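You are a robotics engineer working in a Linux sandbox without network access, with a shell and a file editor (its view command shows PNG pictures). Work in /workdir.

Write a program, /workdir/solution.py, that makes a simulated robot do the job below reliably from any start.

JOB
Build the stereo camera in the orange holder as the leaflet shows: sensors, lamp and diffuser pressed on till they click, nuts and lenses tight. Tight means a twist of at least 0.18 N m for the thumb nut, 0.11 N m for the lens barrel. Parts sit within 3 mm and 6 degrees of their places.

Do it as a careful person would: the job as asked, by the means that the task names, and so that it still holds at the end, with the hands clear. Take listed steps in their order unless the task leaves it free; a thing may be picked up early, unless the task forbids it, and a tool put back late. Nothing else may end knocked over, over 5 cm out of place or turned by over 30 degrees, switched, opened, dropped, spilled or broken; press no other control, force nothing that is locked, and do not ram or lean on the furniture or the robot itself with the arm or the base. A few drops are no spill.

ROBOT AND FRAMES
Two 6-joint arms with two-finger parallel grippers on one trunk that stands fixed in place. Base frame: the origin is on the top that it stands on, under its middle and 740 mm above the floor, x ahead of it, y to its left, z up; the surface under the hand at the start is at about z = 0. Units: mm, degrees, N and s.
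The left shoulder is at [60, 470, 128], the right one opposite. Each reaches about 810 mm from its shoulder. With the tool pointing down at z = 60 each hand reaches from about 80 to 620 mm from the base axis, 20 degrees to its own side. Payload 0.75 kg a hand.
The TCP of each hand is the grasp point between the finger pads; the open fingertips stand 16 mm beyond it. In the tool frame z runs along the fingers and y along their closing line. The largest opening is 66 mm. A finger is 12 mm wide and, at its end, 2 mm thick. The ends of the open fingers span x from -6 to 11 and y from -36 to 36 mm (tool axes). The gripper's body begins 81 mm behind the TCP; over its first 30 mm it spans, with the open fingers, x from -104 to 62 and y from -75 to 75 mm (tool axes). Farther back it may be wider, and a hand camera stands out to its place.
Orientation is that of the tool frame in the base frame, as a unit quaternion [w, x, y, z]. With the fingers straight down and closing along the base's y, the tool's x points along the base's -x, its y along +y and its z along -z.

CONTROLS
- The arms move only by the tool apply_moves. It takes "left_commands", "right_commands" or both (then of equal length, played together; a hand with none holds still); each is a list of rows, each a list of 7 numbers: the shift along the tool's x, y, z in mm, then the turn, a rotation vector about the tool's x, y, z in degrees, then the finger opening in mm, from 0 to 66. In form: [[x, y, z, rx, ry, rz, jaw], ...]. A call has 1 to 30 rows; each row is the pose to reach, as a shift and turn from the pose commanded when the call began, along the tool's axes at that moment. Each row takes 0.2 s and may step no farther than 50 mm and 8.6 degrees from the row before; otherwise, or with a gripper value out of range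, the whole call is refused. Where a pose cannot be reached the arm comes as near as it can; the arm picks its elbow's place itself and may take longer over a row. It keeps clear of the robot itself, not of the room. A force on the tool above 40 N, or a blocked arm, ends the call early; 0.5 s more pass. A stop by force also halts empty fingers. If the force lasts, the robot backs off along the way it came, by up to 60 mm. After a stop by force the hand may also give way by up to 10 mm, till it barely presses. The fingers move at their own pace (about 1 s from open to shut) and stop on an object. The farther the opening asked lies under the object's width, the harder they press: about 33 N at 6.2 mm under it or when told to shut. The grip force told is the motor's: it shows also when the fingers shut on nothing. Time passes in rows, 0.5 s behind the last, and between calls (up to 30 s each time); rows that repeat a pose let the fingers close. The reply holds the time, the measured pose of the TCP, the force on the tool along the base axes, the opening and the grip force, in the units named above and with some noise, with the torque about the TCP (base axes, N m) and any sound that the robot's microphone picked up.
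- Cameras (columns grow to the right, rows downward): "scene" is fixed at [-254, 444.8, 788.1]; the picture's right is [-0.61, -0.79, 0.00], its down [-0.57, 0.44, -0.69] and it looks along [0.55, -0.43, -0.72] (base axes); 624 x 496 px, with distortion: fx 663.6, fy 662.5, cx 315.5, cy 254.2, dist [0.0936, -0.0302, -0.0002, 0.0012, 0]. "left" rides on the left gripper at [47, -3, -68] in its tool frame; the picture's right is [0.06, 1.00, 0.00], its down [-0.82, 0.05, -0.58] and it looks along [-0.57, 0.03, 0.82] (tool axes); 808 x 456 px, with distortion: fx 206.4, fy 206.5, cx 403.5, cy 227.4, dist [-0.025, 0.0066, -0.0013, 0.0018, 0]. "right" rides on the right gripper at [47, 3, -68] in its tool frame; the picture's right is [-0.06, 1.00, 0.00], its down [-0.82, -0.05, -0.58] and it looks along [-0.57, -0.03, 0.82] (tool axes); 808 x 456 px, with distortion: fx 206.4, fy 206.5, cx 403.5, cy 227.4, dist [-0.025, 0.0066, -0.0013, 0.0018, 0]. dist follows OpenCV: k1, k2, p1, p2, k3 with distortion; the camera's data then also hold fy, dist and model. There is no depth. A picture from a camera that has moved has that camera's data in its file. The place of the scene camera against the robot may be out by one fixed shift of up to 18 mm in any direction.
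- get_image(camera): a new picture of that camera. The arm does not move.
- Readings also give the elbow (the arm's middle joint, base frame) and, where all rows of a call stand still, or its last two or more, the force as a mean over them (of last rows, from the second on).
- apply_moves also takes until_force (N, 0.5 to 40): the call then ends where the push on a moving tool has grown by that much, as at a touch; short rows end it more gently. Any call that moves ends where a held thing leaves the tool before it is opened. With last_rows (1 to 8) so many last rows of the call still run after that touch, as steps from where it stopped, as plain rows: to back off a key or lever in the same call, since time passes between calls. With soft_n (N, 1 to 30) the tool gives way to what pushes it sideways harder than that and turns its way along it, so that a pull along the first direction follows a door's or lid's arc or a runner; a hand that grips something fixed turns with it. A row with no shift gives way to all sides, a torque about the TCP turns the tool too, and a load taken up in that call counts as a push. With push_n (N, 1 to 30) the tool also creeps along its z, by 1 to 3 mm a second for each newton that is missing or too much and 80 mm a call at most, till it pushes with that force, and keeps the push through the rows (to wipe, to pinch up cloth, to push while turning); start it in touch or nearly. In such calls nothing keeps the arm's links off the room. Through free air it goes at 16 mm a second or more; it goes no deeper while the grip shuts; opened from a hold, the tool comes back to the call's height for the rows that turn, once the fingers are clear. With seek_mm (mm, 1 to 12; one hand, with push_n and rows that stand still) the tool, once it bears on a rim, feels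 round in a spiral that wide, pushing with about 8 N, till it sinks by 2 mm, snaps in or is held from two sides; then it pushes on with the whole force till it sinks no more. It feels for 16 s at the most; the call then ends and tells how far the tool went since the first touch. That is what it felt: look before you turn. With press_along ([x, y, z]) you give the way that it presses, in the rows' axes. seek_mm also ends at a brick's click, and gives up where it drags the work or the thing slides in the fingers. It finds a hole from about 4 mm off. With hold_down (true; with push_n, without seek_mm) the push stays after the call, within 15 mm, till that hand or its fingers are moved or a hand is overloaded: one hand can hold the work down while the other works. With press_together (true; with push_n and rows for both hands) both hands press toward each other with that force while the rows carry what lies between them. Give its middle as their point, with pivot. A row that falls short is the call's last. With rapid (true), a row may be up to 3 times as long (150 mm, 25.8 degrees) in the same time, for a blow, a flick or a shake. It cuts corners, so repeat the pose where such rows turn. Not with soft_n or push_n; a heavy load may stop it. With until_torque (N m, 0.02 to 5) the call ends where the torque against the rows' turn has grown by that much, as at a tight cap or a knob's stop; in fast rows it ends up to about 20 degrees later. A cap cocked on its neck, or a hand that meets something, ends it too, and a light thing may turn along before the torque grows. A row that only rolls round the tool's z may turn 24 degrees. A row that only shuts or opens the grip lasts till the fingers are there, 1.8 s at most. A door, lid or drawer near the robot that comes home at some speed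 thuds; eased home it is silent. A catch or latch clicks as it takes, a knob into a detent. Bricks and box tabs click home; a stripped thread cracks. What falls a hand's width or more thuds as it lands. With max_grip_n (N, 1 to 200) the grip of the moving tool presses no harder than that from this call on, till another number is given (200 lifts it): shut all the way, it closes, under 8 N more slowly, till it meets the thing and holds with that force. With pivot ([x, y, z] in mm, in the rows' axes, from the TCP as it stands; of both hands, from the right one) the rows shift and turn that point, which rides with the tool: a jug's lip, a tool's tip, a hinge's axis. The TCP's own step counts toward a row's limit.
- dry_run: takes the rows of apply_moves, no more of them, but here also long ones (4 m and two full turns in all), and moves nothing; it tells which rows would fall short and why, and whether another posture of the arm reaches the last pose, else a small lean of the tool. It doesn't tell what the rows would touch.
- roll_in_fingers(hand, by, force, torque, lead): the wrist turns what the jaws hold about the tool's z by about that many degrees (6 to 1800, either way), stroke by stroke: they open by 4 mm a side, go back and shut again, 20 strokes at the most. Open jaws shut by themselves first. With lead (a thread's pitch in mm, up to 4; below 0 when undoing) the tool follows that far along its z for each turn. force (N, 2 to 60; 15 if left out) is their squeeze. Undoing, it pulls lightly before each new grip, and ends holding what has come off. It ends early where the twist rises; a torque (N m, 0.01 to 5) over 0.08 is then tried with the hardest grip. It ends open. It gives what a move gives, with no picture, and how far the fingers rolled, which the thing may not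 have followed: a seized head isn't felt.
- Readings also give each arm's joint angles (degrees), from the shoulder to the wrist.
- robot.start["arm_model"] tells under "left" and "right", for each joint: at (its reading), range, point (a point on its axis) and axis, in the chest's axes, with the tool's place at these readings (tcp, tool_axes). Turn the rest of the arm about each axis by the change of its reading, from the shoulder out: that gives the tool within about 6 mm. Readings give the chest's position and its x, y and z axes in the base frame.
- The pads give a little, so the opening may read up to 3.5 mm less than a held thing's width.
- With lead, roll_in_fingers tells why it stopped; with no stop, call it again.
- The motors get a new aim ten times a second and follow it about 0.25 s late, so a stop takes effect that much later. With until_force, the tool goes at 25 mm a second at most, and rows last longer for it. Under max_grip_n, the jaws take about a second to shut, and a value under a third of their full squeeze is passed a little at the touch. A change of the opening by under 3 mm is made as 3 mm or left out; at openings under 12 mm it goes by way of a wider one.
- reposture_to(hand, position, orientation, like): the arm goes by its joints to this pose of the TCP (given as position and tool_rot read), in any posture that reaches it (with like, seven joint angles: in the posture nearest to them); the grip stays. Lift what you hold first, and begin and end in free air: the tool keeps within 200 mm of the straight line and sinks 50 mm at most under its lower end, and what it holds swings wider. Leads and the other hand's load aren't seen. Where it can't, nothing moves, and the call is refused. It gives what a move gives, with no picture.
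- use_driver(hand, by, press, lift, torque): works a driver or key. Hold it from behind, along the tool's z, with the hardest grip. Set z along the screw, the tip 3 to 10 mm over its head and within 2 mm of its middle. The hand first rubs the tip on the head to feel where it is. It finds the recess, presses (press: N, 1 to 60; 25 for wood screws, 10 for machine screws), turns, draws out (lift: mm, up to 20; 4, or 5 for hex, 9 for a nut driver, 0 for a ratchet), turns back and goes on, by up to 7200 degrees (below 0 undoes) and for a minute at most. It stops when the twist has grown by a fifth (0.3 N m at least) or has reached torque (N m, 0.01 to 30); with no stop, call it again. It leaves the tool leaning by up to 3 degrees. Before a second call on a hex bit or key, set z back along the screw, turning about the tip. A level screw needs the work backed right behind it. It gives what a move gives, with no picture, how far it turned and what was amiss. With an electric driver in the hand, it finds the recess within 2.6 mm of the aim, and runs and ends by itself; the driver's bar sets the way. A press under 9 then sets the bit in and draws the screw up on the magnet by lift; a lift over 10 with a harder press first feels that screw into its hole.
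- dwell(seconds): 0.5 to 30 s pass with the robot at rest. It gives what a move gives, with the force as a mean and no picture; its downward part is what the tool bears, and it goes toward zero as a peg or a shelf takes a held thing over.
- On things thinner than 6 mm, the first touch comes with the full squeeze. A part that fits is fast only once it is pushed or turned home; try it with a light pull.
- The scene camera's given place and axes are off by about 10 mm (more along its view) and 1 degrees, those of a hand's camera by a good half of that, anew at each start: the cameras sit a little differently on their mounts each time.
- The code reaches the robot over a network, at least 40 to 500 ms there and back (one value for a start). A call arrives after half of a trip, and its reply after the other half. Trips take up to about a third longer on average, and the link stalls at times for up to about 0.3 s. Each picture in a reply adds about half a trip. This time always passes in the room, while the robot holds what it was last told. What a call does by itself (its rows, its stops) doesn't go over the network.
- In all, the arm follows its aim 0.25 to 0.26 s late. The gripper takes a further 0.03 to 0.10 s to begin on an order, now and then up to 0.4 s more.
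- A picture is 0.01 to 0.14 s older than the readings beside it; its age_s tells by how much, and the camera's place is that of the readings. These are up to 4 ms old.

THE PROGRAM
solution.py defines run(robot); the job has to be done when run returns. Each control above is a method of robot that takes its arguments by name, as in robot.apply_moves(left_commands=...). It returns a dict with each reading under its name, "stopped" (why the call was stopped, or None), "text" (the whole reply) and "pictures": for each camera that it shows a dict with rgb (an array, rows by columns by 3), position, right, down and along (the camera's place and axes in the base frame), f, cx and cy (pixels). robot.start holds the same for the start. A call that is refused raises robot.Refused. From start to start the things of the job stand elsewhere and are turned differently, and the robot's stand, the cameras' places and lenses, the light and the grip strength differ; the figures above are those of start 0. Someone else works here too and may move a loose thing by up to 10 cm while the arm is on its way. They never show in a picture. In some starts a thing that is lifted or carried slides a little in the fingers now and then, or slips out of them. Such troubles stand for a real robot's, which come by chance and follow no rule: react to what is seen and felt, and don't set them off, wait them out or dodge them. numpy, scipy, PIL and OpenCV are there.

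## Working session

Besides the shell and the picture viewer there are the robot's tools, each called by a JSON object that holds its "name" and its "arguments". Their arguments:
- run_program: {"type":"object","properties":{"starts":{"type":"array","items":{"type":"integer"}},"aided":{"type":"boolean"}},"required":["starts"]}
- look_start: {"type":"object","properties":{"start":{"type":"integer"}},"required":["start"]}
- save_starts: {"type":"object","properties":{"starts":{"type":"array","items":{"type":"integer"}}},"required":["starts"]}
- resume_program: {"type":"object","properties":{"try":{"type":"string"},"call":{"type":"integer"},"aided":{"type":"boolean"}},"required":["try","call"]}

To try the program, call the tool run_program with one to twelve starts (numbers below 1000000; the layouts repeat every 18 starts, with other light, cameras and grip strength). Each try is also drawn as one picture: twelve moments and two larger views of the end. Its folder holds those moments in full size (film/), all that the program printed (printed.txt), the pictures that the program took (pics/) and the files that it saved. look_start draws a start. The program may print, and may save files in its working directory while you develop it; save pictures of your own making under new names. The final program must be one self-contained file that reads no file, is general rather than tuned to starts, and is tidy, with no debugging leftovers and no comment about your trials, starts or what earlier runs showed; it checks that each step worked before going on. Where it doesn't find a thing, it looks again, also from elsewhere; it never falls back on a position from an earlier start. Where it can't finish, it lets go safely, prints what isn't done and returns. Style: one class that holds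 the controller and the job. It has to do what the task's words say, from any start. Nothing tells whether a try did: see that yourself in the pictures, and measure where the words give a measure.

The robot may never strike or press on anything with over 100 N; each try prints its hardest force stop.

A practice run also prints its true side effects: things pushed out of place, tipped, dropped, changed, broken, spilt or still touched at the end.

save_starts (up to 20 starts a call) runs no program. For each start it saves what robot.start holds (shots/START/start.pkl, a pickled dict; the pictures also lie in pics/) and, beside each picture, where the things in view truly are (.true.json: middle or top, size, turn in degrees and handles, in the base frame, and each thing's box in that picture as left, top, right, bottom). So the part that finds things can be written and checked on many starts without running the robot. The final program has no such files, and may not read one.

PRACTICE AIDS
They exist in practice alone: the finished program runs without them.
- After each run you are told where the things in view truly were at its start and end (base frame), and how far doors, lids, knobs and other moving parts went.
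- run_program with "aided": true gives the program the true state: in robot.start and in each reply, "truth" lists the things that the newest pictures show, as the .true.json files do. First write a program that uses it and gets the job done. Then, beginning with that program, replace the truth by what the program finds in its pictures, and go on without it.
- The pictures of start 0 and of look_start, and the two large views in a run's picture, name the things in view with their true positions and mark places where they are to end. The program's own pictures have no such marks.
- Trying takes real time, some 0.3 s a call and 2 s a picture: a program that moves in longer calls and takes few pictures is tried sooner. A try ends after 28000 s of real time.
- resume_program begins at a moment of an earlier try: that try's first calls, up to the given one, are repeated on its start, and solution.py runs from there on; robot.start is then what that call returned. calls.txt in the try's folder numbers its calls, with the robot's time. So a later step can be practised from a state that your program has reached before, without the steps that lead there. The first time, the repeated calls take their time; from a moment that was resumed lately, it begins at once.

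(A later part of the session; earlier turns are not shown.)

```bash
cd /workdir; cat src/a_geometry.py src/b_shapes.py
```

```text
"""Builds the stereo camera in the orange holder, in the order of the leaflet.

Units are mm, degrees, N and s. Poses are 4 x 4 matrices; a part's frame lies in the middle of its
underside, with x along its length.
"""
import itertools
from collections import namedtuple
from types import SimpleNamespace

import cv2
import numpy as np
from numpy.linalg import inv, norm
from scipy.linalg import block_diag
from scipy.spatial import ConvexHull
from scipy.spatial.transform import Rotation

RAD = np.pi / 180
HANDS = ("left", "right")


# ---------------------------------------------------------------------------------------- geometry

def turn(vector):
    """Rotation matrix of a rotation vector."""
    return cv2.Rodrigues(np.array(vector, float) * RAD)[0]


def turn_vector(rotation):
    return Rotation.from_matrix(rotation).as_rotvec(degrees=True)


def frame(rotation=np.eye(3), place=(0, 0, 0)):
    pose = np.eye(4)
    pose[:3, :3], pose[:3, 3] = rotation, place
    return pose


def as_pose(six):
    """Pose of a shift followed by a rotation vector."""
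    return frame(turn(six[3:]), six[:3])


def as_six(pose):
    return np.r_[pose[:3, 3], turn_vector(pose[:3, :3])]


def upright(x=0.0, y=0.0, z=0.0, yaw=0.0):
    return as_pose([x, y, z, 0, 0, yaw])


def pointing_down(x=0.0, y=0.0, z=0.0, yaw=0.0):
    """Tool pose with the fingers down and the camera looking along the yaw."""
    return upright(x, y, z, yaw) @ np.diag([-1.0, 1, -1, 1])


def raised(pose, height):
    return upright(z=height) @ pose


def mapped(pose, points):
    return points @ pose[:3, :3].T + pose[:3, 3]


def pose_gap(goal, pose):
    """Shift and turn from the pose to the goal, along the outer frame's axes."""
    return np.r_[goal[:3, 3] - pose[:3, 3], turn_vector(goal[:3, :3] @ pose[:3, :3].T)]


def between(first, second, share):
    gap = pose_gap(second, first) * share
    return frame(turn(gap[3:]) @ first[:3, :3], first[:3, 3] + gap[:3])


def yaw_of(pose):
    return np.arctan2(-pose[0, 1], pose[1, 1]) / RAD


def bearing(vector):
    return np.arctan2(vector[1], vector[0]) / RAD


def tilt_of(pose):
    return np.arccos(np.clip(pose[2, 2], -1, 1)) / RAD


def wrapped(angle, period=360.0):
    return (angle + period / 2) % period - period / 2


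def nearest_rotation(matrix):
    left, _, right = np.linalg.svd(matrix)
    return left @ right


# -------------------------------------------------------------------------------------- kinematics

LEAST_BEND = 21

Chain = namedtuple("Chain", "used axes points zero limits tool")


def make_chain(model, chest):
    """The six moving joints of an arm model, in the base frame."""
    used = [j for j, (low, high) in enumerate(model["range"]) if high > low]
    axes = np.array(model["axis"], float)[used]
    tool = frame(nearest_rotation(np.array(model["tool_axes"]).T), np.array(model["tcp"]) + chest)
    return Chain(used, axes / norm(axes, axis=1)[:, None], np.array(model["point"])[used] + chest,
                 np.array(model["at"])[used], np.array(model["range"])[used], tool)


def forward(chain, joints):
    """Tool pose, and how it shifts and turns with each joint."""
    pose, axes, points = np.eye(4), [], []
    for axis, point, angle in zip(chain.axes, chain.points, joints - chain.zero):
        axes.append(pose[:3, :3] @ axis)
        points.append(mapped(pose, point))
        rotation = turn(axis * angle)
        pose = pose @ frame(rotation, point - rotation @ point)
    pose = pose @ chain.tool
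    return pose, np.hstack([np.cross(axes, pose[:3, 3] - points) * RAD, axes]).T


def inverse(chain, goal, joints):
    """Joint angles near the given ones that reach the goal, or None."""
    joints = np.array(joints, float)
    for _ in range(25):
        pose, jacobian = forward(chain, joints)
        gap = pose_gap(goal, pose)
        if np.abs(gap).max() < 2e-3:
            return joints
        step = np.linalg.solve(jacobian.T @ jacobian + 1e-4 * np.eye(6), jacobian.T @ gap)
        joints += step * min(1, 25 / np.abs(step).max())
        joints[2] = max(joints[2], 15)
    return None


def reach(chain, goal):
    """Joint angles within the limits that reach the goal with the wrist above the tool, or None."""
    foot, joints = chain.points[0], chain.zero.copy()
    swing = wrapped(bearing(goal[:3, 3] - foot) - bearing(chain.tool[:3, 3] - foot))
    joints[0] += swing * chain.axes[0, 2]
    joints[5] = wrapped(joints[5] + (yaw_of(goal) - yaw_of(chain.tool) - swing) * chain.axes[5, 2])
    joints = inverse(chain, goal, joints)
    if joints is None or joints[2] < LEAST_BEND or np.any(np.abs(joints - chain.limits.mean(1)) > np.ptp(chain.limits, axis=1) / 2 - 6):
        return None
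    return joints


def radius_of(chain, pose):
    return norm((pose[:3, 3] - chain.points[0])[:2])


def droop(chain, joints):
    """How far the arm's weight turns each joint beyond its command."""
    return np.array([0, 0.0043 * (radius_of(chain, forward(chain, joints)[0]) - 115), 0.35, 0, 0, 0])


def stickiness(chain, joints):
    """How far each joint trails its command for friction."""
    return np.array([0.15, 0.3 + 0.0021 * radius_of(chain, forward(chain, joints)[0]), 0.5, 0.3, 0.35, 0.3])


def read_joints(chain, reply, hand):
    """Joint angles that agree best with both the read angles and the read pose of the tool."""
    joints = np.array(reply[hand + "_joint angles"], float)[chain.used]
    w, x, y, z = reply[hand + "_tool_rot"]
    pose, jacobian = forward(chain, joints)
    gap = pose_gap(frame(Rotation.from_quat([x, y, z, w]).as_matrix(), reply[hand + "_position"]), pose)
    weighted = jacobian.T * [0.3, 0.3, 0.3, 1, 1, 1]
    return joints + np.linalg.solve(weighted @ jacobian + np.eye(6), weighted @ gap)


def joint_path(chain, corners):
    """Joint angles for each row of a way through the corners, slow near each of them."""
    path = []
    for start, end in zip(corners, corners[1:]):
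        shift = norm(pose_gap(forward(chain, end)[0], forward(chain, start)[0])[:3])
        roll = abs(end[5] - start[5]) + abs(end[0] - start[0])
        if max(shift, roll) > 1:
            count = int(max(shift / 30, roll / 6.5)) + 2
            shares = np.arange(1, count + 1) / count
            path += [start + (end - start) * (share - np.sin(2 * np.pi * share) / 20) for share in shares]
    return path or [corners[-1]]


def in_rows(start, aims):
    """The commanded poses, with more between them where a step would be too long for one row."""
    rows = []
    for last, aim in zip([start, *aims], aims):
        gap = pose_gap(aim, last)
        count = int(max(norm(gap[:3]) / 48, norm(gap[3:]) / 8.3)) + 1
        rows += [between(last, aim, k / count) for k in range(1, count + 1)]
    return rows


def clearance(obstacles, points):
    """A lower bound on the distance from the points to convex obstacles, each given by its face planes."""
    return min((points @ planes[:, :3].T + planes[:, 3]).max(1).min() for planes in obstacles)


# ------------------------------------------------------------------------------------------ shapes

# Mixes of red, green, blue and greyness that are high on a surface and low on what lies around it.
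ORANGE, BLUE, GREEN = (0.7, -0.2, -0.5, 0), (0, -0.7, 0.7, 0), (-0.25, 0.75, -0.5, 0)
YELLOW, RED, SILVER = (0.1, 0.6, -0.7, 0), (0.5, -0.9, 0.2, 0), (0.1, 0, 0, 1)
DARK, WHITE, ANY = (-0.3, -0.4, -0.3, 0), (0.6, 0, 0.4, 0), (0, 0, 0, 0)

Solid = namedtuple("Solid", "middle reach planes starts ends sides colour")
Kind = namedtuple("Kind", "name size period hues solids")


def unlike(colour):
    return tuple(-share for share in colour)


def solid(corners, colour):
    """Convex hull of the corners. Without a colour it only hides what lies behind it."""
    hull = ConvexHull(corners)
    edges = [(*np.delete(hull.simplices[face], k), face, other)
             for face in range(len(hull.simplices)) for k, other in enumerate(hull.neighbors[face])
             if face < other and hull.equations[face, :3] @ hull.equations[other, :3] < 0.9999]
    edges, middle = np.array(edges), corners.mean(0)
    return Solid(middle, norm(corners - middle, axis=1).max(), np.unique(hull.equations.round(4), axis=0),
                 corners[edges[:, 0]], corners[edges[:, 1]], hull.equations[edges[:, 2:]], colour)


def block(length, width, low, high, colour=None, x=0.0, y=0.0, rounding=0.0):
    signs = np.array(list(itertools.product((-1, 1), repeat=3)), float)
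    half = np.array([length, width, high - low]) / 2 - rounding
    ways = np.vstack([np.eye(3), (1 - np.eye(3)) / np.sqrt(2)])
    corners = np.vstack([signs * (half + rounding * way) for way in ways])
    return solid(np.unique(corners, axis=0) + [x, y, (low + high) / 2], colour)


def turned(profile, colour=None, x=0.0, y=0.0):
    """Round solid with the given radii at the given heights."""
    count = 28 if max(profile)[0] > 6 else 14
    angles = np.arange(count) * 2 * np.pi / count
    ring = np.c_[np.cos(angles), np.sin(angles), np.zeros(count)] / np.cos(np.pi / count)
    return solid(np.vstack([ring * radius + [x, y, z] for radius, z in profile]), colour)


def rod(radius, low, high, colour=None, x=0.0, y=0.0):
    return turned([(radius, low), (radius, high)], colour, x, y)


def disc(radius, z, colour, x=0.0, y=0.0):
    return rod(radius, z, z + 0.01, colour, x, y)


ENDS = (-1, 1)
STUD_X, OPTIC_X = 82.0, 36.0

HOLDER = Kind("holder", (250, 90, 8), 180, ("orange",), [
    block(250, 90, 0, 7.6, ORANGE, rounding=1.2),
    *[block(6, 44, 8, 17, x=99 * a) for a in ENDS],
    *[block(30, 6, 8, 17, x=75 * a, y=31 * b) for a in ENDS for b in ENDS],
    *[rod(4.1, 8, 8.6, unlike(ORANGE), 115.2 * a, 35.1 * b) for a in ENDS for b in ENDS]])
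HOUSING = Kind("housing", (190, 54, 12), 180, ("pale", "grey"), [
    block(190, 54, 10, 12, SILVER), block(190, 54, 0, 3),
    *[block(6, 34, 3, 16, ANY, OPTIC_X * a) for a in ENDS], *[rod(5.8, 3, 16, ANY, STUD_X * a) for a in ENDS],
    *[turned([(2.1, 17), (2.1, 46), (1.4, 47)], ANY, STUD_X * a) for a in ENDS]])
BOARD = Kind("board", (180, 44, 2), 180, ("green",), [
    block(180, 44, 0, 1.6, GREEN), block(24, 24, 1.6, 14.6, DARK),
    *[disc(2.9, 1.6, unlike(GREEN), STUD_X * a) for a in ENDS],
    *[block(9.8, 9.8, 1.6, 5.6, WHITE, OPTIC_X * a) for a in ENDS]])
SENSOR = Kind("sensor", (22, 22, 13), 90, ("red",), [
    block(21.2, 21.2, 0, 13, RED), block(11, 11, 13, 13.01, unlike(RED))])
COVER = Kind("cover", (190, 54, 23), 180, ("blue",), [
    block(190, 54, 0, 23.2, BLUE), rod(3.8, 23.2, 28.8, unlike(BLUE)),
    *[rod(8, 23.2, 28.2, unlike(BLUE), OPTIC_X * a) for a in ENDS],
    *[disc(4.8, 28.2, DARK, OPTIC_X * a) for a in ENDS],
    *[disc(2.7, 23.2, (0, -0.3, -0.7, 0), STUD_X * a) for a in ENDS]])
NUT = Kind("nut", (25, 25, 12), None, ("yellow",), [rod(12.2, 0, 12, YELLOW), disc(2.6, 12, unlike(YELLOW))])
LENS = Kind("lens", (27, 27, 28), None, ("dark",), [
    rod(13.6, 11.1, 28, DARK), rod(12, 0, 11.1, DARK), disc(9.3, 28, (-0.5, -0.5, 0, 0))])
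LAMP = Kind("lamp", (18, 18, 20), None, ("yellow",), [rod(8.7, 0, 16, YELLOW), rod(5.1, 16, 21, (0, 0, 0.8, 0))])
DIFFUSER = Kind("diffuser", (18, 18, 16), None, ("white", "pale"), [
    turned([(9, 0), (9, 9.3), (8.5, 12), (7, 14.5), (3.4, 16)], WHITE)])
LEAFLET = Kind("leaflet", (420, 193, 265), 360, ("pale",), [
    solid(np.array([[x, y, z] for x in (-212, 212) for y, z in ((-2, 0), (195, 0), (195, 268))], float), None)])

# Sharp edges of a finger, with y counted from its pad: start, end, outward way, least opening to see it.
FINGER_EDGES = [((8.97, 2.38, 13.5), (16.37, 19.15, -24.0), (0, 1, 0), 0),
                ((6.5, -0.14, 15.92), (0.51, -0.14, 15.98), (0, -1, 0), 30),
                ((-2.48, 0.14, 13.28), (-24.35, 6.28, -46.56), (0, -1, 0), 15)]
FINGER_HULL = np.array([[8.5, -0.2, 16], [8.5, 1.3, 16], [-1.5, -0.2, 16], [16.5, 19.5, -24], [17, 1, -30],
                        [22, 30, -36], [22, 34, -55], [-26, 6.8, -52], [-30, 8, -66], [-30, 40, -66],
                        [10, 40, -66]])
TIP = 16.0

# The robot's mast and the feet of its arms.
FIXTURES = [rod(62, 0, 900), *[rod(108, 0, 60, x=60, y=470 * a) for a in ENDS]]


def hand_points(opening):
    """Points spread over the outside of the fingers and the gripper's body, in the tool's frame."""
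    fingers = [[x, side * (opening / 2 + y), z] for side in ENDS for x, y, z in
               ((-2, 2, TIP), (9, 2, TIP), (-6, 7, 4), (11, 7, 4), (-11, 13, -9), (14, 13, -9), (-20, 24, -34), (19, 24, -34))]
    ring = [[x, 75 * side] for x in np.linspace(-104, 62, 8) for side in ENDS]
    ring += [[x, y] for x in (-104, 62) for y in np.linspace(-50, 50, 5)]
    return np.array(fingers + [[70, 20 * side, -55] for side in ENDS] + [[*xy, z] for xy in ring for z in (-81, -125)])


def outline(piece, pose):
    """Points on a solid's outline and the outward normals there, for its pose in the camera's frame."""
    eye = inv(pose)[:, 3]
    front = piece.sides @ eye > 0
    rim = front[:, 0] != front[:, 1]
    starts, spans = piece.starts[rim], (piece.ends - piece.starts)[rim]
    normals = np.cross(spans, starts - eye[:3])
    normals *= np.sign(((starts - piece.middle) * normals).sum(1))[:, None]
    counts = np.clip(norm(spans, axis=1) // 2.5, 1, 40).astype(int)
    edge = np.repeat(np.arange(len(counts)), counts)
    share = (np.arange(len(edge)) - (np.cumsum(counts) - counts)[edge] + 0.5) / counts[edge]
    return mapped(pose, starts[edge] + spans[edge] * share[:, None]), normals[edge] @ pose[:3, :3].T


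def hidden_by(piece, pose, points):
    """Which of the points, given in the camera's frame, lie in or behind the solid."""
    middle = mapped(pose, piece.middle)
    near = norm(np.cross(points, middle), axis=1) < piece.reach * norm(points, axis=1)
    normals = piece.planes[:, :3] @ pose[:3, :3].T
    room = normals @ pose[:3, 3] - piece.planes[:, 3] - 0.15
    rate = points[near] @ normals.T + 1e-12
    enter = np.where(rate < 0, room / rate, 0).max(1)
    leave = np.where(rate > 0, room / rate, 1).min(1)
    near[near] = np.maximum(enter, 0) < np.minimum(leave, 1)
    return near


def finger_outline(width, mount):
    """Points on the fingers' edges and the outward normals there, in the camera's frame."""
    points, normals = [], []
    for (start, end, outward, least), side in itertools.product(FINGER_EDGES, ENDS):
        if width >= least:
            line = (np.linspace(start, end, 14) + [0, width / 2, 0]) * [1, side, 1]
            normal = np.cross(line[-1] - line[0], line[0] - mount[:3, 3])
            points.append(line)
            normals.append(np.tile(normal * np.sign(normal[1] * outward[1] * side), (len(line), 1)))
    return mapped(inv(mount), np.vstack(points)), np.vstack(normals) @ mount[:3, :3]
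```

```bash
cd /workdir; cat src/c_vision.py src/d_estimate.py
```

```text
# ---------------------------------------------------------------------------------------- pictures

TABLE_COLOUR = np.array([130, 170, 168], np.float32)
MAP_LEVEL, MAP_HALF = 6.0, 400

View = namedtuple("View", "rgb focal centre distortion covered")
Chart = namedtuple("Chart", "corner eye seen classes")
Sighting = namedtuple("Sighting", "score seen pose")


def camera_pose(picture):
    axes = np.column_stack([picture["right"], picture["down"], picture["along"]])
    return frame(nearest_rotation(axes), picture["position"])


def colour_gains(picture):
    """Gains that undo a camera's brightness and colour cast, judged by the table."""
    hue, saturation, value = cv2.split(cv2.cvtColor(picture["rgb"].astype(np.float32) / 255, cv2.COLOR_RGB2HSV))
    table = (hue > 145) & (hue < 202) & (saturation > 0.13) & (saturation < 0.45) & (value > 0.25)
    if table.sum() < 2000:
        return np.ones(3, np.float32)
    return TABLE_COLOUR / np.median(picture["rgb"][table], axis=0).astype(np.float32)


def make_view(picture, gains, mount, width):
    rgb = cv2.GaussianBlur(picture["rgb"].astype(np.float32) * gains, (0, 0), 0.6)
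    focal = np.array([picture["f"], picture.get("fy", picture["f"])])
    centre = np.array([picture["cx"], picture["cy"]])
    covered = np.zeros(rgb.shape[:2], np.uint8)
    for side in ENDS:
        finger = mapped(inv(mount), (FINGER_HULL + [0, width / 2, 0]) * [1, side, 1])
        pixels = finger[:, :2] / np.maximum(finger[:, 2:], 3) * focal + centre
        cv2.fillConvexPoly(covered, cv2.convexHull(pixels.round().astype(np.int32)), 1)
    covered[[0, -1]] = covered[:, [0, -1]] = 1
    return View(rgb, focal, centre, np.array(picture.get("dist", np.zeros(5)), float),
                cv2.dilate(covered, np.ones((7, 7), np.uint8)))


def project(view, points):
    x, y = np.moveaxis(np.clip(points[..., :2] / np.maximum(points[..., 2:], 1e-3), -3, 3), -1, 0)
    k1, k2, p1, p2, k3 = view.distortion
    square = x * x + y * y
    swell = 1 + square * (k1 + square * (k2 + square * k3))
    return np.stack([x * swell + 2 * p1 * x * y + p2 * (square + 2 * x * x),
                     y * swell + 2 * p2 * x * y + p1 * (square + 2 * y * y)], -1) * view.focal + view.centre


def sample(image, pixels, method=cv2.INTER_CUBIC):
    return cv2.remap(image, pixels.astype(np.float32), None, method, borderMode=cv2.BORDER_REPLICATE)


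def in_sight(view, pixels):
    columns, rows = np.moveaxis(np.clip(pixels.round(), 0, np.array(view.covered.shape[::-1]) - 1).astype(int), -1, 0)
    return view.covered[rows, columns] == 0


def edge_slopes(view, points, normals):
    """Pixels that an outline goes outward for each millimetre that a point moves in the camera's frame."""
    return normals / norm(normals[:, :2], axis=1, keepdims=True) * view.focal[0] / points[:, 2:]


def find_edges(view, points, normals, colours, reach):
    """Searches across an outline for the edge that shows it; gives its distance in pixels and its contrast."""
    across = normals[:, :2] / norm(normals[:, :2], axis=1, keepdims=True)
    span = np.ceil(np.max(reach)) + 1.5
    steps = np.arange(-span, span + 0.1, 0.5)
    lines = sample(view.rgb, project(view, points)[:, None] + across[:, None] * steps[:, None])
    lines = np.dstack([lines, -150 * np.ptp(lines, axis=2) / (np.abs(lines).max(2) + 20)])
    falls = lines[:, :-2] - lines[:, 2:]
    falls = np.where(colours.any(1)[:, None], (falls * colours[:, None]).sum(2), norm(falls[..., :3], axis=2) / 1.7)
    before, at, after, steps = falls[:, :-2], falls[:, 1:-1], falls[:, 2:], steps[2:-2]
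    off = np.abs(steps) / np.reshape(reach, (-1, 1))
    merit = np.where((at >= before) & (at > after) & (off <= 1.1), at, 0) * np.exp(-0.7 * off ** 2)
    best = np.arange(len(points)), merit.argmax(1)
    bend = np.minimum(before[best] - 2 * at[best] + after[best], -1e-6)
    distance = steps[best[1]] + np.clip(0.25 * (before[best] - after[best]) / bend, -0.5, 0.5)
    return distance, np.where(merit[best] > 0, at[best], 0)


def edge_rates(points, slopes):
    """Pixels that an outline moves for each shift and turn about the frame's origin."""
    return np.hstack([slopes, np.cross(points, slopes) * RAD])


def trust(misfit, scale):
    return 1 / (1 + 0.5 * (misfit / scale) ** 2) ** 2 / scale ** 2


def fit_mount(shots, given):
    """The camera's true pose on the hand, from the fingers' edges in views with the given openings."""
    def contrast(shift):
        total = 0
        for darkness, view, points, across in coarse:
            pixels = project(view, points[None] - shift[:, None])
            total += (sample(darkness, pixels - 3 * across) - sample(darkness, pixels + 3 * across)).mean(1)
        return total

    coarse = []
    for view, width in shots:
        points, normals = finger_outline(width, given)
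        darkness = cv2.GaussianBlur(np.clip((110 - view.rgb.max(2)) / 40, 0, 1), (0, 0), 1.5)
        coarse.append((darkness, view, points, normals[:, :2] / norm(normals[:, :2], axis=1, keepdims=True)))
    shifts = np.mgrid[-12:12.1:1.5, -12:12.1:1.5, -27:27.1:3].reshape(3, -1).T
    error = np.r_[shifts[contrast(shifts).argmax()], 0, 0, 0]
    firmness = np.diag(1 / np.array([8, 8, 15, 0.6, 0.6, 0.6]) ** 2)
    for reach in (10, 8, 6, 4, 3, 2, 2):
        matrix, pull = firmness.copy(), -firmness @ error
        for view, width in shots:
            points, normals = finger_outline(width, given @ as_pose(error))
            distance, strength = find_edges(view, points, normals, np.tile(DARK, (len(points), 1)), reach)
            rates = -edge_rates(points, edge_slopes(view, points, normals))
            weight = trust(distance, max(0.4, reach / 3)) * (strength > 10)
            matrix += rates.T @ (rates * weight[:, None])
            pull += rates.T @ (weight * distance)
        error += np.linalg.solve(matrix, pull)
    return given @ as_pose(error)


def colour_classes(rgb):
    hue, saturation, value = cv2.split(cv2.cvtColor(np.maximum(rgb, 0) / 255, cv2.COLOR_RGB2HSV))

    def band(low, high, least):
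        return ((hue - low) % 360 < high - low) & (saturation > least) & (value > 0.16)

    table = band(152, 198, 0.13) & (saturation < 0.5) & (value > 0.22)
    grey = ~table & (saturation < 0.17)
    return dict(table=table, red=band(-20, 13, 0.35), orange=band(13, 34, 0.35), yellow=band(34, 75, 0.22),
                green=band(75, 150, 0.16), blue=band(203, 240, 0.35) & (value > 0.25),
                dark=~table & (value < 0.4) | (grey | band(200, 260, 0.1)) & (value < 0.62),
                grey=grey & (value > 0.15), pale=grey & (value > 0.42), white=grey & (value > 0.62))


def chart_of(view, camera):
    """The view's colours laid out on the table, with one cell for each millimetre."""
    eye = camera[:3, 3]
    half = int(min(MAP_HALF, 1.5 * eye[2]))
    offsets = np.mgrid[-half:half + 1, -half:half + 1].T.astype(np.float32)
    points = np.dstack([offsets, np.full(offsets.shape[:2], MAP_LEVEL - eye[2])]) @ camera[:3, :3]
    pixels = project(view, points)
    seen = in_sight(view, pixels) & (points[..., 2] > 20) & (norm(offsets, axis=2) < half)
    classes = colour_classes(sample(view.rgb, pixels, cv2.INTER_LINEAR))
    return Chart(eye[:2] - half, eye, seen, {hue: cells & seen for hue, cells in classes.items()})


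def on_chart(chart, points):
    rays = points - chart.eye
    return chart.eye[:2] + rays[:, :2] * (MAP_LEVEL - chart.eye[2]) / rays[:, 2:] - chart.corner


def shadow(chart, kind, pose):
    """Outline of a thing's main body on a chart."""
    body = kind.solids[:2 if kind.name in ("housing", "lens") else 1]
    corners = np.vstack([ends for piece in body for ends in (piece.starts, piece.ends)])
    return cv2.convexHull(on_chart(chart, mapped(pose, corners)).astype(np.float32))[:, 0]


def centroid(polygon):
    moments = cv2.moments(polygon)
    return np.array([moments["m10"], moments["m01"]]) / moments["m00"]


def match(chart, kind, pose, patch):
    """How well a thing at the pose, with the table around it, explains a patch of its colour."""
    corners = shadow(chart, kind, pose).round().astype(np.int32)
    both = np.vstack([corners, patch])
    low, high = np.maximum(both.min(0) - 10, 0), both.max(0) + 11
    window = np.s_[low[1]:high[1], low[0]:high[0]]
    seen = chart.seen[window]
    expected, shown = (cv2.fillPoly(np.zeros(seen.shape, np.uint8), [polygon - low], 1) for polygon in (corners, patch))
    around = (cv2.dilate(expected, np.ones((17, 17))) > cv2.dilate(expected, np.ones((7, 7)))) & seen
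    overlap = (expected & shown & seen).sum() / max(((expected | shown) & seen).sum(), 1)
    clear = chart.classes["table"][window][around].sum() / max(around.sum(), 1)
    share = min((expected & seen).sum() / cv2.contourArea(corners), 1)
    score = overlap * min(0.25 + clear, 1) * min(share / (0.9 if kind.size[0] < 50 else 0.6), 1)
    if kind.hues == ("yellow",):
        top = on_chart(chart, mapped(pose, np.array([[0, 0, kind.size[2]]])))[0]
        white = cv2.getRectSubPix(chart.classes["white"].astype(np.float32), (5, 5), tuple(top)).mean() > 0.3
        score *= 1 if white == (kind is LAMP) else 0.7
    return Sighting(score, share, pose)


def is_bare(chart, kind, pose):
    """Whether the chart shows nothing but table where a thing should stand."""
    corners = shadow(chart, kind, pose).round().astype(np.int32)
    expected = cv2.fillPoly(np.zeros(chart.seen.shape, np.uint8), [corners], 1) > 0
    return (expected & chart.classes["table"]).sum() > 0.8 * cv2.contourArea(corners)


def patches(chart, kind):
    """Convex outlines of the patches that have a thing's colour and roughly its size."""
    for hue in kind.hues:
        cells = cv2.morphologyEx(chart.classes[hue].astype(np.uint8), cv2.MORPH_CLOSE, np.ones((3, 3)))
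        cells = cv2.morphologyEx(cells, cv2.MORPH_OPEN, np.ones((11, 11) if kind is HOUSING else (3, 3)))
        for contour in cv2.findContours(cells, cv2.RETR_LIST, cv2.CHAIN_APPROX_SIMPLE)[0]:
            patch = cv2.convexHull(contour)[:, 0]
            if 0.3 < cv2.contourArea(patch) / np.prod(kind.size[:2]) < 3:
                yield patch


def sightings(chart, kind):
    """Places where the chart shows a thing of this kind standing on the table, the best first."""
    length, width, _ = kind.size
    found = []
    for patch in patches(chart, kind):
        middle, sides, angle = cv2.minAreaRect(patch)
        middle = centroid(patch) if length == width else np.array(middle)
        pose = upright(*(middle + chart.corner), 0, angle + 90 * (sides[1] > sides[0]))
        for _ in range(2):
            pose[:2, 3] += middle - centroid(shadow(chart, kind, pose))
        slack = max(length - max(sides), 0) / 2
        tries = [match(chart, kind, pose @ upright(shift), patch) for shift in (0, slack, -slack)]
        found.append(max(tries, key=lambda sighting: sighting.score))
    return sorted((sighting for sighting in found if sighting.score > 0.5), key=lambda sighting: -sighting.score)


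def find_leaflet(charts):
    """Pose of the leaflet's lower edge, with y toward its back: a pale strip that ends on the table."""
    step, corner = 4.0, np.array([200.0, -600.0])
    grid = np.mgrid[:170, :300].T * step + corner
    pale, table = (sum(cv2.remap(chart.classes[hue].astype(np.float32), (grid - chart.corner).astype(np.float32),
                                 None, cv2.INTER_NEAREST) for chart in charts) for hue in ("pale", "table"))
    paleness = ((pale - table) / (pale + table + 0.2)).astype(np.float32)
    best = (0.0, None)
    for yaw in range(-135, -44, 2):
        x, y = np.moveaxis((np.mgrid[-64:65, -64:65].T * step) @ turn([0, 0, yaw])[:2, :2], -1, 0)
        beyond, line = np.abs(x) - LEAFLET.size[0] / 2, (y > 1) & (y < 13)
        zones = [(line & (beyond < 0), 1), (line & (beyond < 0) & (beyond > -25), 1),
                 ((y < -1) & (y > -16) & (beyond < 0), -1), (line & (beyond > 4) & (beyond < 35), -1)]
        merit = np.prod([0.5 + 0.5 * sign * cv2.filter2D(paleness, -1, (zone / zone.sum()).astype(np.float32),
                                                         borderType=cv2.BORDER_CONSTANT) for zone, sign in zones], 0)
        spot = np.unravel_index(merit.argmax(), merit.shape)
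        if merit[spot] > best[0]:
            best = merit[spot], upright(*grid[spot], 0, yaw)
    return Sighting(best[0], 1.0, best[1])


# ----------------------------------------------------------------------------------------- the job

# Standard deviations: of an arm's joint zeros and foot, of what these leave unexplained at the tool,
# of the camera's mount, and of a part that stands or is held. The left arm's foot fixes the frame.
ARM_DOUBT = dict(left=[0.01, 2, 2, 2, 2, 2, 0.01, 0.01, 4], right=[2.5, 2, 2, 2, 2, 2, 12, 12, 4])
SWAY_DOUBT = np.array([0.25, 0.25, 0.25, 0.12, 0.12, 0.08])
MOUNT_DOUBT = [0.2, 0.2, 0.3, 0.15, 0.15, 0.1]
STANDING_DOUBT = [40, 40, 0.01, 0.01, 0.01, 25]
HELD_DOUBT = np.array([1.5, 0.5, 1.0, 0.7, 0.7, 1.5])
SLID_DOUBT = np.array([1.5, 0.5, 3, 1, 4, 1.5])
SEATED_DOUBT = np.array([1.5, 1.5, 1.5, 1, 1, 2])

SHAKE = np.array([0.6, 3, -1.5, 1, -1.2, 1.2])
STIFFNESS = np.array([2.6, 2.6, 2.6, 1, 1, 1]) * 1000
WIGGLE = 1.5
CLEAR_HEIGHT = 115.0
LEAST_SUPPORT = 0.55

# Places (x, y toward the arm's own side, z, yaw toward that side) from which a hand looks over the table.
OVERVIEW = [(440, 300, 230, 0), (250, 230, 250, 0), (50, 240, 250, 0)]
SECOND_LOOKS = [(470, 440, 210, 20), (270, 450, 210, 0), (300, 90, 210, -30), (170, 120, 210, -70), (20, 290, 210, -80),
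                (400, 220, 220, -60), (330, 330, 210, 80)]
PARKING = (230, 400, 190, 0)

# How a part is held: the fingertips' height over its underside, its width there, and the tool's yaws to it.
Grip = namedtuple("Grip", "tips width yaws")
ALL_ROUND = range(0, 360, 15)
GRIPS = dict(housing=Grip(3.2, 54, (0, 180)), board=Grip(4.5, 24, (90, 270)), sensor=Grip(3.5, 21.5, (0, 90, 180, 270)),
             cover=Grip(6, 54, (0, 180)), nut=Grip(3.2, 24.5, ALL_ROUND), lens=Grip(13, 27, ALL_ROUND),
             lamp=Grip(4, 17.5, ALL_ROUND), diffuser=Grip(3.2, 18, ALL_ROUND))

# The leaflet's steps: what goes on what, where, from what height over its seat it is guided, and how it is fixed.
Step = namedtuple("Step", "kind onto places height entry fixing")
STEPS = [Step(HOUSING, HOLDER, (0,), 8, 9, "lay"), Step(BOARD, HOUSING, (0,), 16, 31, "lay"),
         Step(SENSOR, BOARD, (OPTIC_X, -OPTIC_X), 1.6, 4, "click"), Step(COVER, HOUSING, (0,), 12, 35, "lay"),
         Step(NUT, COVER, (STUD_X, -STUD_X), 23, 12, "screw"), Step(LENS, COVER, (OPTIC_X, -OPTIC_X), 23, 6, "screw"),
         Step(LAMP, COVER, (0,), 23, 6, "click"), Step(DIFFUSER, LAMP, (0,), 16, 5, "click")]

SEARCH = [(0, 0), (0, 0), (0.9, 0), (-0.9, 0), (0, 0.9), (0, -0.9), (1.6, 0), (-1.6, 0)]

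Fit = namedtuple("Fit", "state doubt support")


class CameraBuilder:
    """Controls both arms and does the job.

    Arms, cameras and parts are nodes of one tree: each has a carrier (None for the table), a base
    pose on it, and a slot in one vector of small corrections that the hand cameras' pictures refine.
    """

    def __init__(self, robot):
        self.robot = robot
        self.state, self.doubt = np.zeros(0), np.zeros((0, 0))
        self.arms = [self.make_arm(hand) for hand in HANDS]
        self.holder = self.make_node(HOLDER)
        self.parts = [self.make_node(kind) for kind in
                      (HOUSING, BOARD, SENSOR, SENSOR, COVER, NUT, NUT, LENS, LENS, LAMP, DIFFUSER)]
        self.leaflet = self.make_node(LEAFLET)
        self.decoys = []
        self.note(robot.start)

    # ------------------------------------------------------------------------- where things are

    def make_node(self, kind=None, carrier=None, base=None, doubt=STANDING_DOUBT):
        slot = np.arange(len(doubt)) + len(self.state)
        self.state = np.r_[self.state, np.zeros(len(doubt))]
        self.doubt = block_diag(self.doubt, np.diag(np.square(doubt)))
        return SimpleNamespace(kind=kind, carrier=carrier, base=base, slot=slot, chain=None, score=0.0)

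    def make_arm(self, hand):
        start = self.robot.start
        arm = self.make_node(doubt=ARM_DOUBT[hand])
        arm.hand, arm.gains = hand, colour_gains(start["pictures"][hand])
        arm.chain = make_chain(start["arm_model"][hand], np.array(start["chest position"]))
        arm.joints = read_joints(arm.chain, start, hand)
        arm.aim = arm.looked_from = forward(arm.chain, arm.joints)[0]
        arm.bias, arm.adrift, arm.oriented = np.zeros(6), True, False
        arm.jaw = arm.width = min(start[hand + "_width"], 66.0)
        given = inv(arm.aim) @ camera_pose(start["pictures"][hand])
        mount = fit_mount([(make_view(start["pictures"][hand], arm.gains, given, arm.width), arm.width)], given)
        arm.tool = self.make_node(None, arm, np.eye(4), SWAY_DOUBT)
        arm.camera = self.make_node(None, arm.tool, mount, MOUNT_DOUBT)
        return arm

    def attach(self, node, carrier, base, doubt):
        """Forgets where a node was and takes it to be at the base pose on its carrier."""
        node.carrier, node.base = carrier, base
        self.state[node.slot] = 0
        self.doubt[node.slot] = self.doubt[:, node.slot] = 0
        self.doubt[node.slot, node.slot] = np.square(doubt)

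    def locate(self, node, state):
        """A node's pose in the base frame, and how it shifts and turns with each correction."""
        if node is None:
            return np.eye(4), np.zeros((6, len(state)))
        error = state[node.slot]
        outer, rates = self.locate(node.carrier, state)
        if node.chain:
            pose, rates[:, node.slot[:6]] = forward(node.chain, node.joints + error[:6])
            rates[:3, node.slot[6:]] = np.eye(3)
            return upright(*error[6:]) @ pose, rates
        pose = outer @ node.base @ as_pose(error)
        rates[:3] += np.cross(rates[3:].T, pose[:3, 3] - outer[:3, 3]).T * RAD
        rates[:3, node.slot[:3]] = rates[3:, node.slot[3:]] = (outer @ node.base)[:3, :3]
        return pose, rates

    def pose(self, node):
        return self.locate(node, self.state)[0]

    def picture(self, arm):
        """A new view from the arm's camera."""
        picture = self.robot.get_image(camera=arm.hand)["pictures"][arm.hand]
        return self.view_of(arm, picture)

    def view_of(self, arm, picture):
        """The view in a picture just taken. The sway known from the last one fades with the way since."""
        here = forward(arm.chain, arm.joints)[0]
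        kept = 0.9 * np.exp(-norm(pose_gap(here, arm.looked_from) / [200, 200, 200, 60, 60, 60]))
        slot, arm.looked_from = arm.tool.slot, here
        self.state[slot] *= kept
        self.doubt[slot] *= kept
        self.doubt[:, slot] *= kept
        self.doubt[slot, slot] += (1 - kept ** 2) * SWAY_DOUBT ** 2
        return make_view(picture, arm.gains, arm.camera.base, arm.width)

    def measure(self, arm, view, nodes, state, reach):
        """Finds the edges of the nodes' solids in a view, near where the state puts them."""
        camera, camera_rates = self.locate(arm.camera, state)
        located = [self.locate(node, state) for node in nodes]
        pieces = [(k, piece, inv(camera) @ located[k][0]) for k, node in enumerate(nodes) for piece in node.kind.solids]
        drawn = [(k, piece, *outline(piece, pose)) for k, piece, pose in pieces if piece.colour]
        points, normals = (np.vstack([entry[column] for entry in drawn]) for column in (2, 3))
        group = np.repeat(np.arange(len(drawn)), [len(entry[2]) for entry in drawn])
        shown = (points[:, 2] > 15) & (np.abs(points[:, 0]) < 2.1 * points[:, 2]) & in_sight(view, project(view, points))
        shown &= points @ camera[2, :3] < -0.4 * norm(points, axis=1)
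        for _, piece, pose in pieces:
            shown[shown] = ~hidden_by(piece, pose, points[shown])
        points, normals, group = points[shown], normals[shown], group[shown]
        if len(points) == 0:
            return None
        owner = np.array([entry[0] for entry in drawn])[group]
        spots, slopes = mapped(camera, points), edge_slopes(view, points, normals) @ camera[:3, :3].T
        rates = -edge_rates(spots - camera[:3, 3], slopes) @ camera_rates
        for k, (pose, own_rates) in enumerate(located):
            rates[owner == k] += edge_rates(spots[owner == k] - pose[:3, 3], slopes[owner == k]) @ own_rates
        reach = np.clip(1.5 + 4 * np.sqrt((rates @ self.doubt * rates).sum(1)), 2, reach)
        colours = np.array([entry[1].colour for entry in drawn], np.float32)[group]
        scale = view.focal[0] / points[:, 2]
        sizes = np.array([entry[1].reach for entry in drawn])[group] * scale
        distance, strength = find_edges(view, points, normals, colours, np.clip(0.8 * sizes, 2, reach))
        return SimpleNamespace(points=points, owner=owner, group=group, rates=rates, reach=reach,
                               distance=distance, sharp=strength > 5, blur=0.3 + 0.12 * scale)

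    def fit(self, arm, view, nodes, state):
        """Refines all corrections from a view, starting at the given state; nothing is kept yet.

        Each solid counts as a few measurements only, and may look a little larger or smaller than it is.
        The support of a node is the share of its visible outline that lies on an edge.
        """
        count, firmness = len(state), inv(self.doubt)
        for reach in (26, 18, 12, 8, 5, 3, 2, 2):
            edges = self.measure(arm, view, nodes, state, reach)
            if edges is None:
                return Fit(self.state, self.doubt, np.zeros(len(nodes)))
            _, group, sizes = np.unique(edges.group, return_inverse=True, return_counts=True)
            rates = np.hstack([edges.rates, np.eye(len(sizes))[group]])
            prior = block_diag(firmness, np.eye(len(sizes)) / 0.3 ** 2)
            pull = np.r_[firmness @ (self.state - state), np.zeros(len(sizes))]
            share, step = edges.sharp * np.minimum(0.6, 10 / sizes)[group], np.zeros(len(prior))
            for _ in range(4):
                weight = share * trust(edges.distance - rates @ step, np.maximum(edges.blur, (edges.reach - 1) / 2.5))
                matrix = prior + rates.T @ (rates * weight[:, None])
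                step = np.linalg.solve(matrix, pull + rates.T @ (weight * edges.distance))
            state = state + step[:count]
        on_edge = edges.sharp & (np.abs(edges.distance - edges.rates @ step[:count]) < 2.6 * edges.blur)
        support = np.bincount(edges.owner, on_edge, len(nodes)) / np.maximum(np.bincount(edges.owner, None, len(nodes)), 12)
        doubt = inv(matrix)[:count, :count]
        return Fit(state, (doubt + doubt.T) / 2, support)
```

```bash
cd /workdir; cat src/e_motion.py src/f_find.py
```

```text
    # ---------------------------------------------------------------------------- moving an arm

    def note(self, reply):
        self.reply = reply
        for arm in self.arms:
            arm.joints = read_joints(arm.chain, reply, arm.hand)
            arm.width = reply[arm.hand + "_width"]

    def call(self, control, **arguments):
        self.note(getattr(self.robot, control)(**arguments))
        return self.reply

    def joints_for(self, arm, pose):
        """Joint readings at which the tool truly has the pose, or None if it is out of reach."""
        error = self.state[arm.slot]
        joints = reach(arm.chain, upright(*-error[6:]) @ pose @ inv(as_pose(self.state[arm.tool.slot])))
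        return None if joints is None else joints - error[:6]

    def pose_at(self, arm, joints):
        error = self.state[arm.slot]
        return upright(*error[6:]) @ forward(arm.chain, joints + error[:6])[0] @ as_pose(self.state[arm.tool.slot])

    def send(self, arm, aims, **options):
        """Plays commanded tool poses, one a row. Tells whether all of them were played."""
        for first in range(0, len(aims), 30):
            batch = aims[first:first + 30]
            rows = [[*map(float, as_six(inv(arm.aim) @ aim)), float(arm.jaw)] for aim in batch]
            reply = self.call("apply_moves", **{arm.hand + "_commands": rows}, **options)
            arm.aim = batch[-1]
            whole = not reply["stopped"] and not any("out of reach" in key for key in reply)
            if not whole or "push_n" in options:
                self.lose_aim(arm)
            if not whole:
                return False
        return True

    def lose_aim(self, arm):
        """After a control that steers by itself, the commanded pose can only be guessed."""
        arm.aim, arm.adrift = self.aim_for(arm, arm.joints), True

    def aim_for(self, arm, joints):
        return forward(arm.chain, joints - droop(arm.chain, joints) + arm.bias)[0]

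    def regain_aim(self, arm):
        """Commands the pose that the arm stands in outright, so that the command is known again."""
        arm.bias = np.zeros(6)
        aim = self.aim_for(arm, arm.joints)
        x, y, z, w = map(float, Rotation.from_matrix(aim[:3, :3]).as_quat())
        like = np.zeros(7)
        like[arm.chain.used] = arm.joints
        try:
            self.call("reposture_to", hand=arm.hand, position=aim[:3, 3].tolist(), orientation=[w, x, y, z],
                      like=like.tolist())
        except self.robot.Refused:
            return
        arm.aim, arm.adrift = aim, False

    def follow(self, arm, path, **options):
        """Moves through joint angles, one set a row, leading each moving joint by its friction."""
        path = np.array(path)
        ways = np.diff(path, axis=0, prepend=[arm.joints])
        moving = np.abs(ways).sum(0) > 0.08
        led = [joints + stickiness(arm.chain, joints) * np.sign(way) * moving for joints, way in zip(path, ways)]
        aims = [self.aim_for(arm, joints) for joints in [*led, led[-1], led[-1], path[-1]]]
        return self.send(arm, in_rows(arm.aim, aims), **options)

    def glide(self, arm, pose, pace=12.0, **options):
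        """Moves the tool along a straight line, by about the pace in each row."""
        start = self.pose(arm.tool)
        count = int(norm(pose_gap(pose, start) / [1, 1, 1, 0.4, 0.4, 0.4]) / pace) + 2
        path = [self.joints_for(arm, between(start, pose, k / count)) for k in range(1, count + 1)]
        path = list(itertools.takewhile(lambda joints: joints is not None, path))
        return bool(path) and self.follow(arm, path, **options) and len(path) == count

    def shake(self, arm, joints, strength=1.0):
        """Rocks the joints about their goal, ever less, so that friction leaves them close to it."""
        rocked = [joints + SHAKE * strength * (-1) ** k * (1 - k / 15) for k in range(12)]
        return self.send(arm, in_rows(arm.aim, [self.aim_for(arm, step) for step in [joints, *rocked, joints]]))

    def nudge(self, arm, pose, across=0.6, up=1.0, yaw=0.6, tries=4):
        """Brings the tool to a pose close by, within the given tolerances. Tells whether it got there."""
        for attempt in range(tries + 1):
            gap, goal = pose_gap(pose, self.pose(arm.tool)), self.joints_for(arm, pose)
            if norm(gap[:2]) < across and abs(gap[2]) < up and abs(gap[5]) < yaw:
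                return True
            if goal is None or attempt == tries or not self.follow(arm, [(arm.joints + goal) / 2, goal]):
                return False
            arm.bias += np.clip(0.5 * (goal - arm.joints), -0.3, 0.3)
        return False

    def bearing_down(self, arm, joints, force):
        """The command under which the arm, held at the joint angles, pushes straight down with the force."""
        return self.aim_for(arm, joints - forward(arm.chain, joints)[1][2] / RAD * force / STIFFNESS)

    def obstacles(self, ignored=()):
        """Face planes, in the base frame, of all that the hand has to keep clear of."""
        planes = [piece.planes for piece in FIXTURES]
        for node in [self.leaflet, self.holder, *self.parts]:
            if node.base is not None and not self.hand_of(node) and not any(node is other for other in ignored):
                into = inv(self.pose(node))
                planes += [piece.planes @ into for piece in node.kind.solids if piece.reach > 9]
        return planes

    def hand_of(self, part):
        return next((arm for arm in self.arms if part.carrier is arm.tool), None)

    def held_by(self, arm):
        return next((part for part in self.parts if part.carrier is arm.tool), None)

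    def hull_of(self, arm):
        """Points on the hand and on the underside of what it holds, in the tool's frame."""
        part, points = self.held_by(arm), hand_points(arm.jaw if arm.jaw > 0 else arm.width)
        if part is None:
            return points
        length, width, _ = part.kind.size
        underside = [[x, side * width / 2, 0] for x in np.linspace(-length / 2, length / 2, 7) for side in ENDS]
        return np.vstack([points, mapped(inv(self.pose(arm.tool)) @ self.pose(part), np.array(underside))])

    def within_reach(self, arm, pose, radius=600.0):
        """The pose, drawn toward the shoulder to the given radius and as far as it takes to reach it."""
        pose, foot = pose.copy(), arm.chain.points[0, :2]
        way = pose[:2, 3] - foot
        for distance in np.arange(min(radius, norm(way)), 0, -10):
            pose[:2, 3] = foot + way * distance / norm(way)
            if self.joints_for(arm, pose) is not None:
                return pose
        return None

    def above(self, arm, pose, height):
        """The pose raised toward the height, as far as the arm reaches."""
        poses = (raised(pose, rise) for rise in np.arange(height - pose[2, 3], 0, -8))
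        return next((higher for higher in poses if self.joints_for(arm, higher) is not None), pose)

    def routes(self, arm, goal):
        """Ways to the goal as joint angles at their corners: up, across and down, ever more roundabout."""
        start = self.pose(arm.tool)
        low = max(CLEAR_HEIGHT, min(start[2, 3], goal[2, 3]))
        if norm(pose_gap(goal, start)[[0, 1, 5]]) < 30:
            yield [self.joints_for(arm, goal)]
        for height, radius in ((low, 600), (low, 420), (low + 50, 320), (low + 100, 240)):
            ends = [self.above(arm, pose, height) for pose in (start, goal)]
            inner = [self.within_reach(arm, raised(pose, max(height - pose[2, 3], 0)), radius) for pose in ends]
            corners = [self.joints_for(arm, pose) for pose in (ends[0], *inner, ends[1], goal) if pose is not None]
            yield [joints for joints in corners if joints is not None]

    def travel(self, arm, goal):
        """Takes the hand to a pose by the first way that keeps clear of everything."""
        if self.joints_for(arm, goal) is None:
            return False
        if arm.adrift:
            self.regain_aim(arm)
        obstacles, hull, best = self.obstacles(), self.hull_of(arm), (-np.inf, None)
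        wanted = min(20, *(clearance(obstacles, mapped(pose, hull)) - 2 for pose in (self.pose(arm.tool), goal)))
        for corners in self.routes(arm, goal):
            path = joint_path(arm.chain, [arm.joints, *corners])
            room = clearance(obstacles, np.vstack([mapped(self.pose_at(arm, joints), hull) for joints in path]))
            if room > best[0]:
                best = room, path
            if room >= wanted:
                break
        return self.follow(arm, best[1])

    def set_jaw(self, arm, opening):
        arm.jaw = opening
        self.send(arm, [arm.aim])

    # ---------------------------------------------------------------------------- finding things

    def look(self, arm, wanted=(), view=None, state=None, least=LEAST_SUPPORT):
        """Fits the assembly, what the hand holds and the wanted parts to a view; gives each one's support.

        The fit is kept only if all wanted parts are where it puts them.
        """
        view = view or self.picture(arm)
        nodes = [node for node in [self.holder, *self.parts] if node.base is not None and (
            self.is_built(node) or node.carrier is arm.tool or any(node is other for other in wanted))]
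        fit = self.fit(arm, view, nodes, self.state if state is None else state)
        for node, support in zip(nodes, fit.support):
            node.support = support
        if any(node.support < least for node in wanted):
            return False
        self.state, self.doubt = fit.state, fit.doubt
        return True

    def is_built(self, node):
        return node is self.holder or node.carrier is not None and self.is_built(node.carrier)

    def sight_holder(self, arm, view):
        """Looks for the holder in a view and, if it is there, learns the arm's errors from it."""
        found = sightings(chart_of(view, self.pose(arm.camera)), HOLDER)
        if not found or found[0].score < 0.8 or found[0].seen < 0.7:
            return
        first, state = self.holder.base is None, self.state.copy()
        if first:
            self.attach(self.holder, None, found[0].pose, STANDING_DOUBT)
        x, y, *_, yaw = as_six(inv(self.holder.base) @ found[0].pose)
        state[self.holder.slot] = x, y, 0, 0, 0, wrapped(yaw, 180)
        if self.look(arm, [self.holder], view, state, least=0.8):
            arm.oriented = True
        elif first:
            self.holder.base = None

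    def is_plausible(self, chart, kind, pose):
        """Whether a loose part could stand at the pose and be seen there."""
        spot = pose[None, :3, 3] + [0, 0, 5]
        fixed = [piece.planes for piece in FIXTURES] + [HOLDER.solids[0].planes @ inv(self.pose(self.holder))]
        behind = self.leaflet.base is not None and hidden_by(
            LEAFLET.solids[0], upright(*-chart.eye) @ self.leaflet.base, spot - chart.eye)[0]
        known = any(name == kind.name and norm(place - spot) < 20 for name, place in self.decoys)
        return clearance(fixed, spot) > 4 and not behind and not known

    def take_stock(self, chart):
        """Updates from a chart where the loose parts stand."""
        loose = [part for part in self.parts if part.carrier is None]
        for part in loose:
            if part.base is not None and is_bare(chart, part.kind, self.pose(part)):
                part.base, part.score = None, 0.0
        kinds = {part.kind.name: part.kind for part in loose}.values()
        found = [(sighting, kind) for kind in kinds for sighting in sightings(chart, kind)
                 if self.is_plausible(chart, kind, sighting.pose)]
        updated = []
        for sighting, kind in sorted(found, key=lambda entry: -entry[0].score):
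            near = [part for part in loose if part.base is not None and norm(
                (self.pose(part) - sighting.pose)[:2, 3]) < (max(40, kind.size[0] / 2) if part.kind is kind else 22)]
            same = [part for part in near if part.kind is kind]
            rivals = [part for part in near if part.kind is not kind]
            part = min(same or [part for part in loose if part.kind is kind], key=lambda part: part.score)
            needed = max([part.score - 0.12 * bool(same), *(rival.score for rival in rivals)])
            if sighting.score > needed and not any(part is other for other in updated):
                for rival in rivals:
                    rival.base, rival.score = None, 0.0
                self.attach(part, None, sighting.pose, STANDING_DOUBT)
                part.score, part.seen_in = sighting.score, chart
                updated.append(part)

    def side_pose(self, arm, x, y, z, yaw):
        side = np.sign(arm.chain.points[0, 1])
        return self.within_reach(arm, pointing_down(x, y * side, z, yaw * side))

    def survey(self):
        """Finds the holder, the leaflet and the parts, and learns both arms' errors on the way."""
        shots = []
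        for stop in [None, *OVERVIEW, *SECOND_LOOKS]:
            if len(shots) > 2 * len(OVERVIEW) and all(arm.oriented for arm in self.arms):
                break
            for arm in self.arms:
                if stop:
                    self.travel(arm, self.side_pose(arm, *stop))
                view = self.picture(arm) if stop else self.view_of(arm, self.robot.start["pictures"][arm.hand])
                self.sight_holder(arm, view)
                shots.append((arm, view, arm.joints))
        if self.holder.base is None:
            return False
        charts = [chart_of(view, self.pose_at(arm, joints) @ arm.camera.base) for arm, view, joints in shots]
        leaflet = find_leaflet(charts)
        if leaflet.score > 0.2:
            self.attach(self.leaflet, None, leaflet.pose, STANDING_DOUBT)
        for chart in charts:
            self.take_stock(chart)
        return True

    def make_room(self, arm):
        """Takes the other hand out of the way."""
        for other in self.arms:
            parking = self.side_pose(other, *PARKING)
            if other is not arm and norm((self.pose(other.tool) - parking)[:3, 3]) > 60:
                self.travel(other, parking)

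    def viewpoint(self, arm, pose, height):
        """A clear pose from which the camera looks down on a place, near the hand's present yaw."""
        obstacles, hull, present = self.obstacles(), self.hull_of(arm), yaw_of(self.pose(arm.tool))
        offsets, changes = ((-15, 0), (-60, 0), (-15, 60), (-15, -60), (-110, 0)), (0, 30, -30, 60, -60, 90, -90, 135, -135, 180)
        for rise, offset, change in itertools.product((0, 40, 90), offsets, changes):
            goal = self.within_reach(arm, upright(*pose[:2, 3], height + rise, present + change) @ pointing_down(*offset))
            if goal is not None and clearance(obstacles, mapped(goal, hull)) > 25 and abs(self.joints_for(arm, goal)[5]) < 140:
                return goal
        return None

    def inspect(self, arm, part):
        """Looks at a loose part from above and measures its pose. Tells whether it was there."""
        for height in (170, 210) if part.kind.size[0] > 50 else (CLEAR_HEIGHT, 170):
            expected = self.pose(part)
            goal = self.viewpoint(arm, expected, height)
            if goal is None or not self.travel(arm, goal):
                continue
            view = self.picture(arm)
            chart = chart_of(view, self.pose(arm.camera))
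            part.score = 0.0
            self.take_stock(chart)
            if part.base is None:
                return False
            for twist in (0, 30, 60) if part.kind is SENSOR else (0,):
                self.attach(part, None, self.pose(part) @ upright(yaw=twist), STANDING_DOUBT)
                if part.score > 0 and self.look(arm, [part], view):
                    return True
        self.decoys.append((part.kind.name, self.pose(part)[:3, 3]))
        part.base, part.score = None, 0.0
        return False
```

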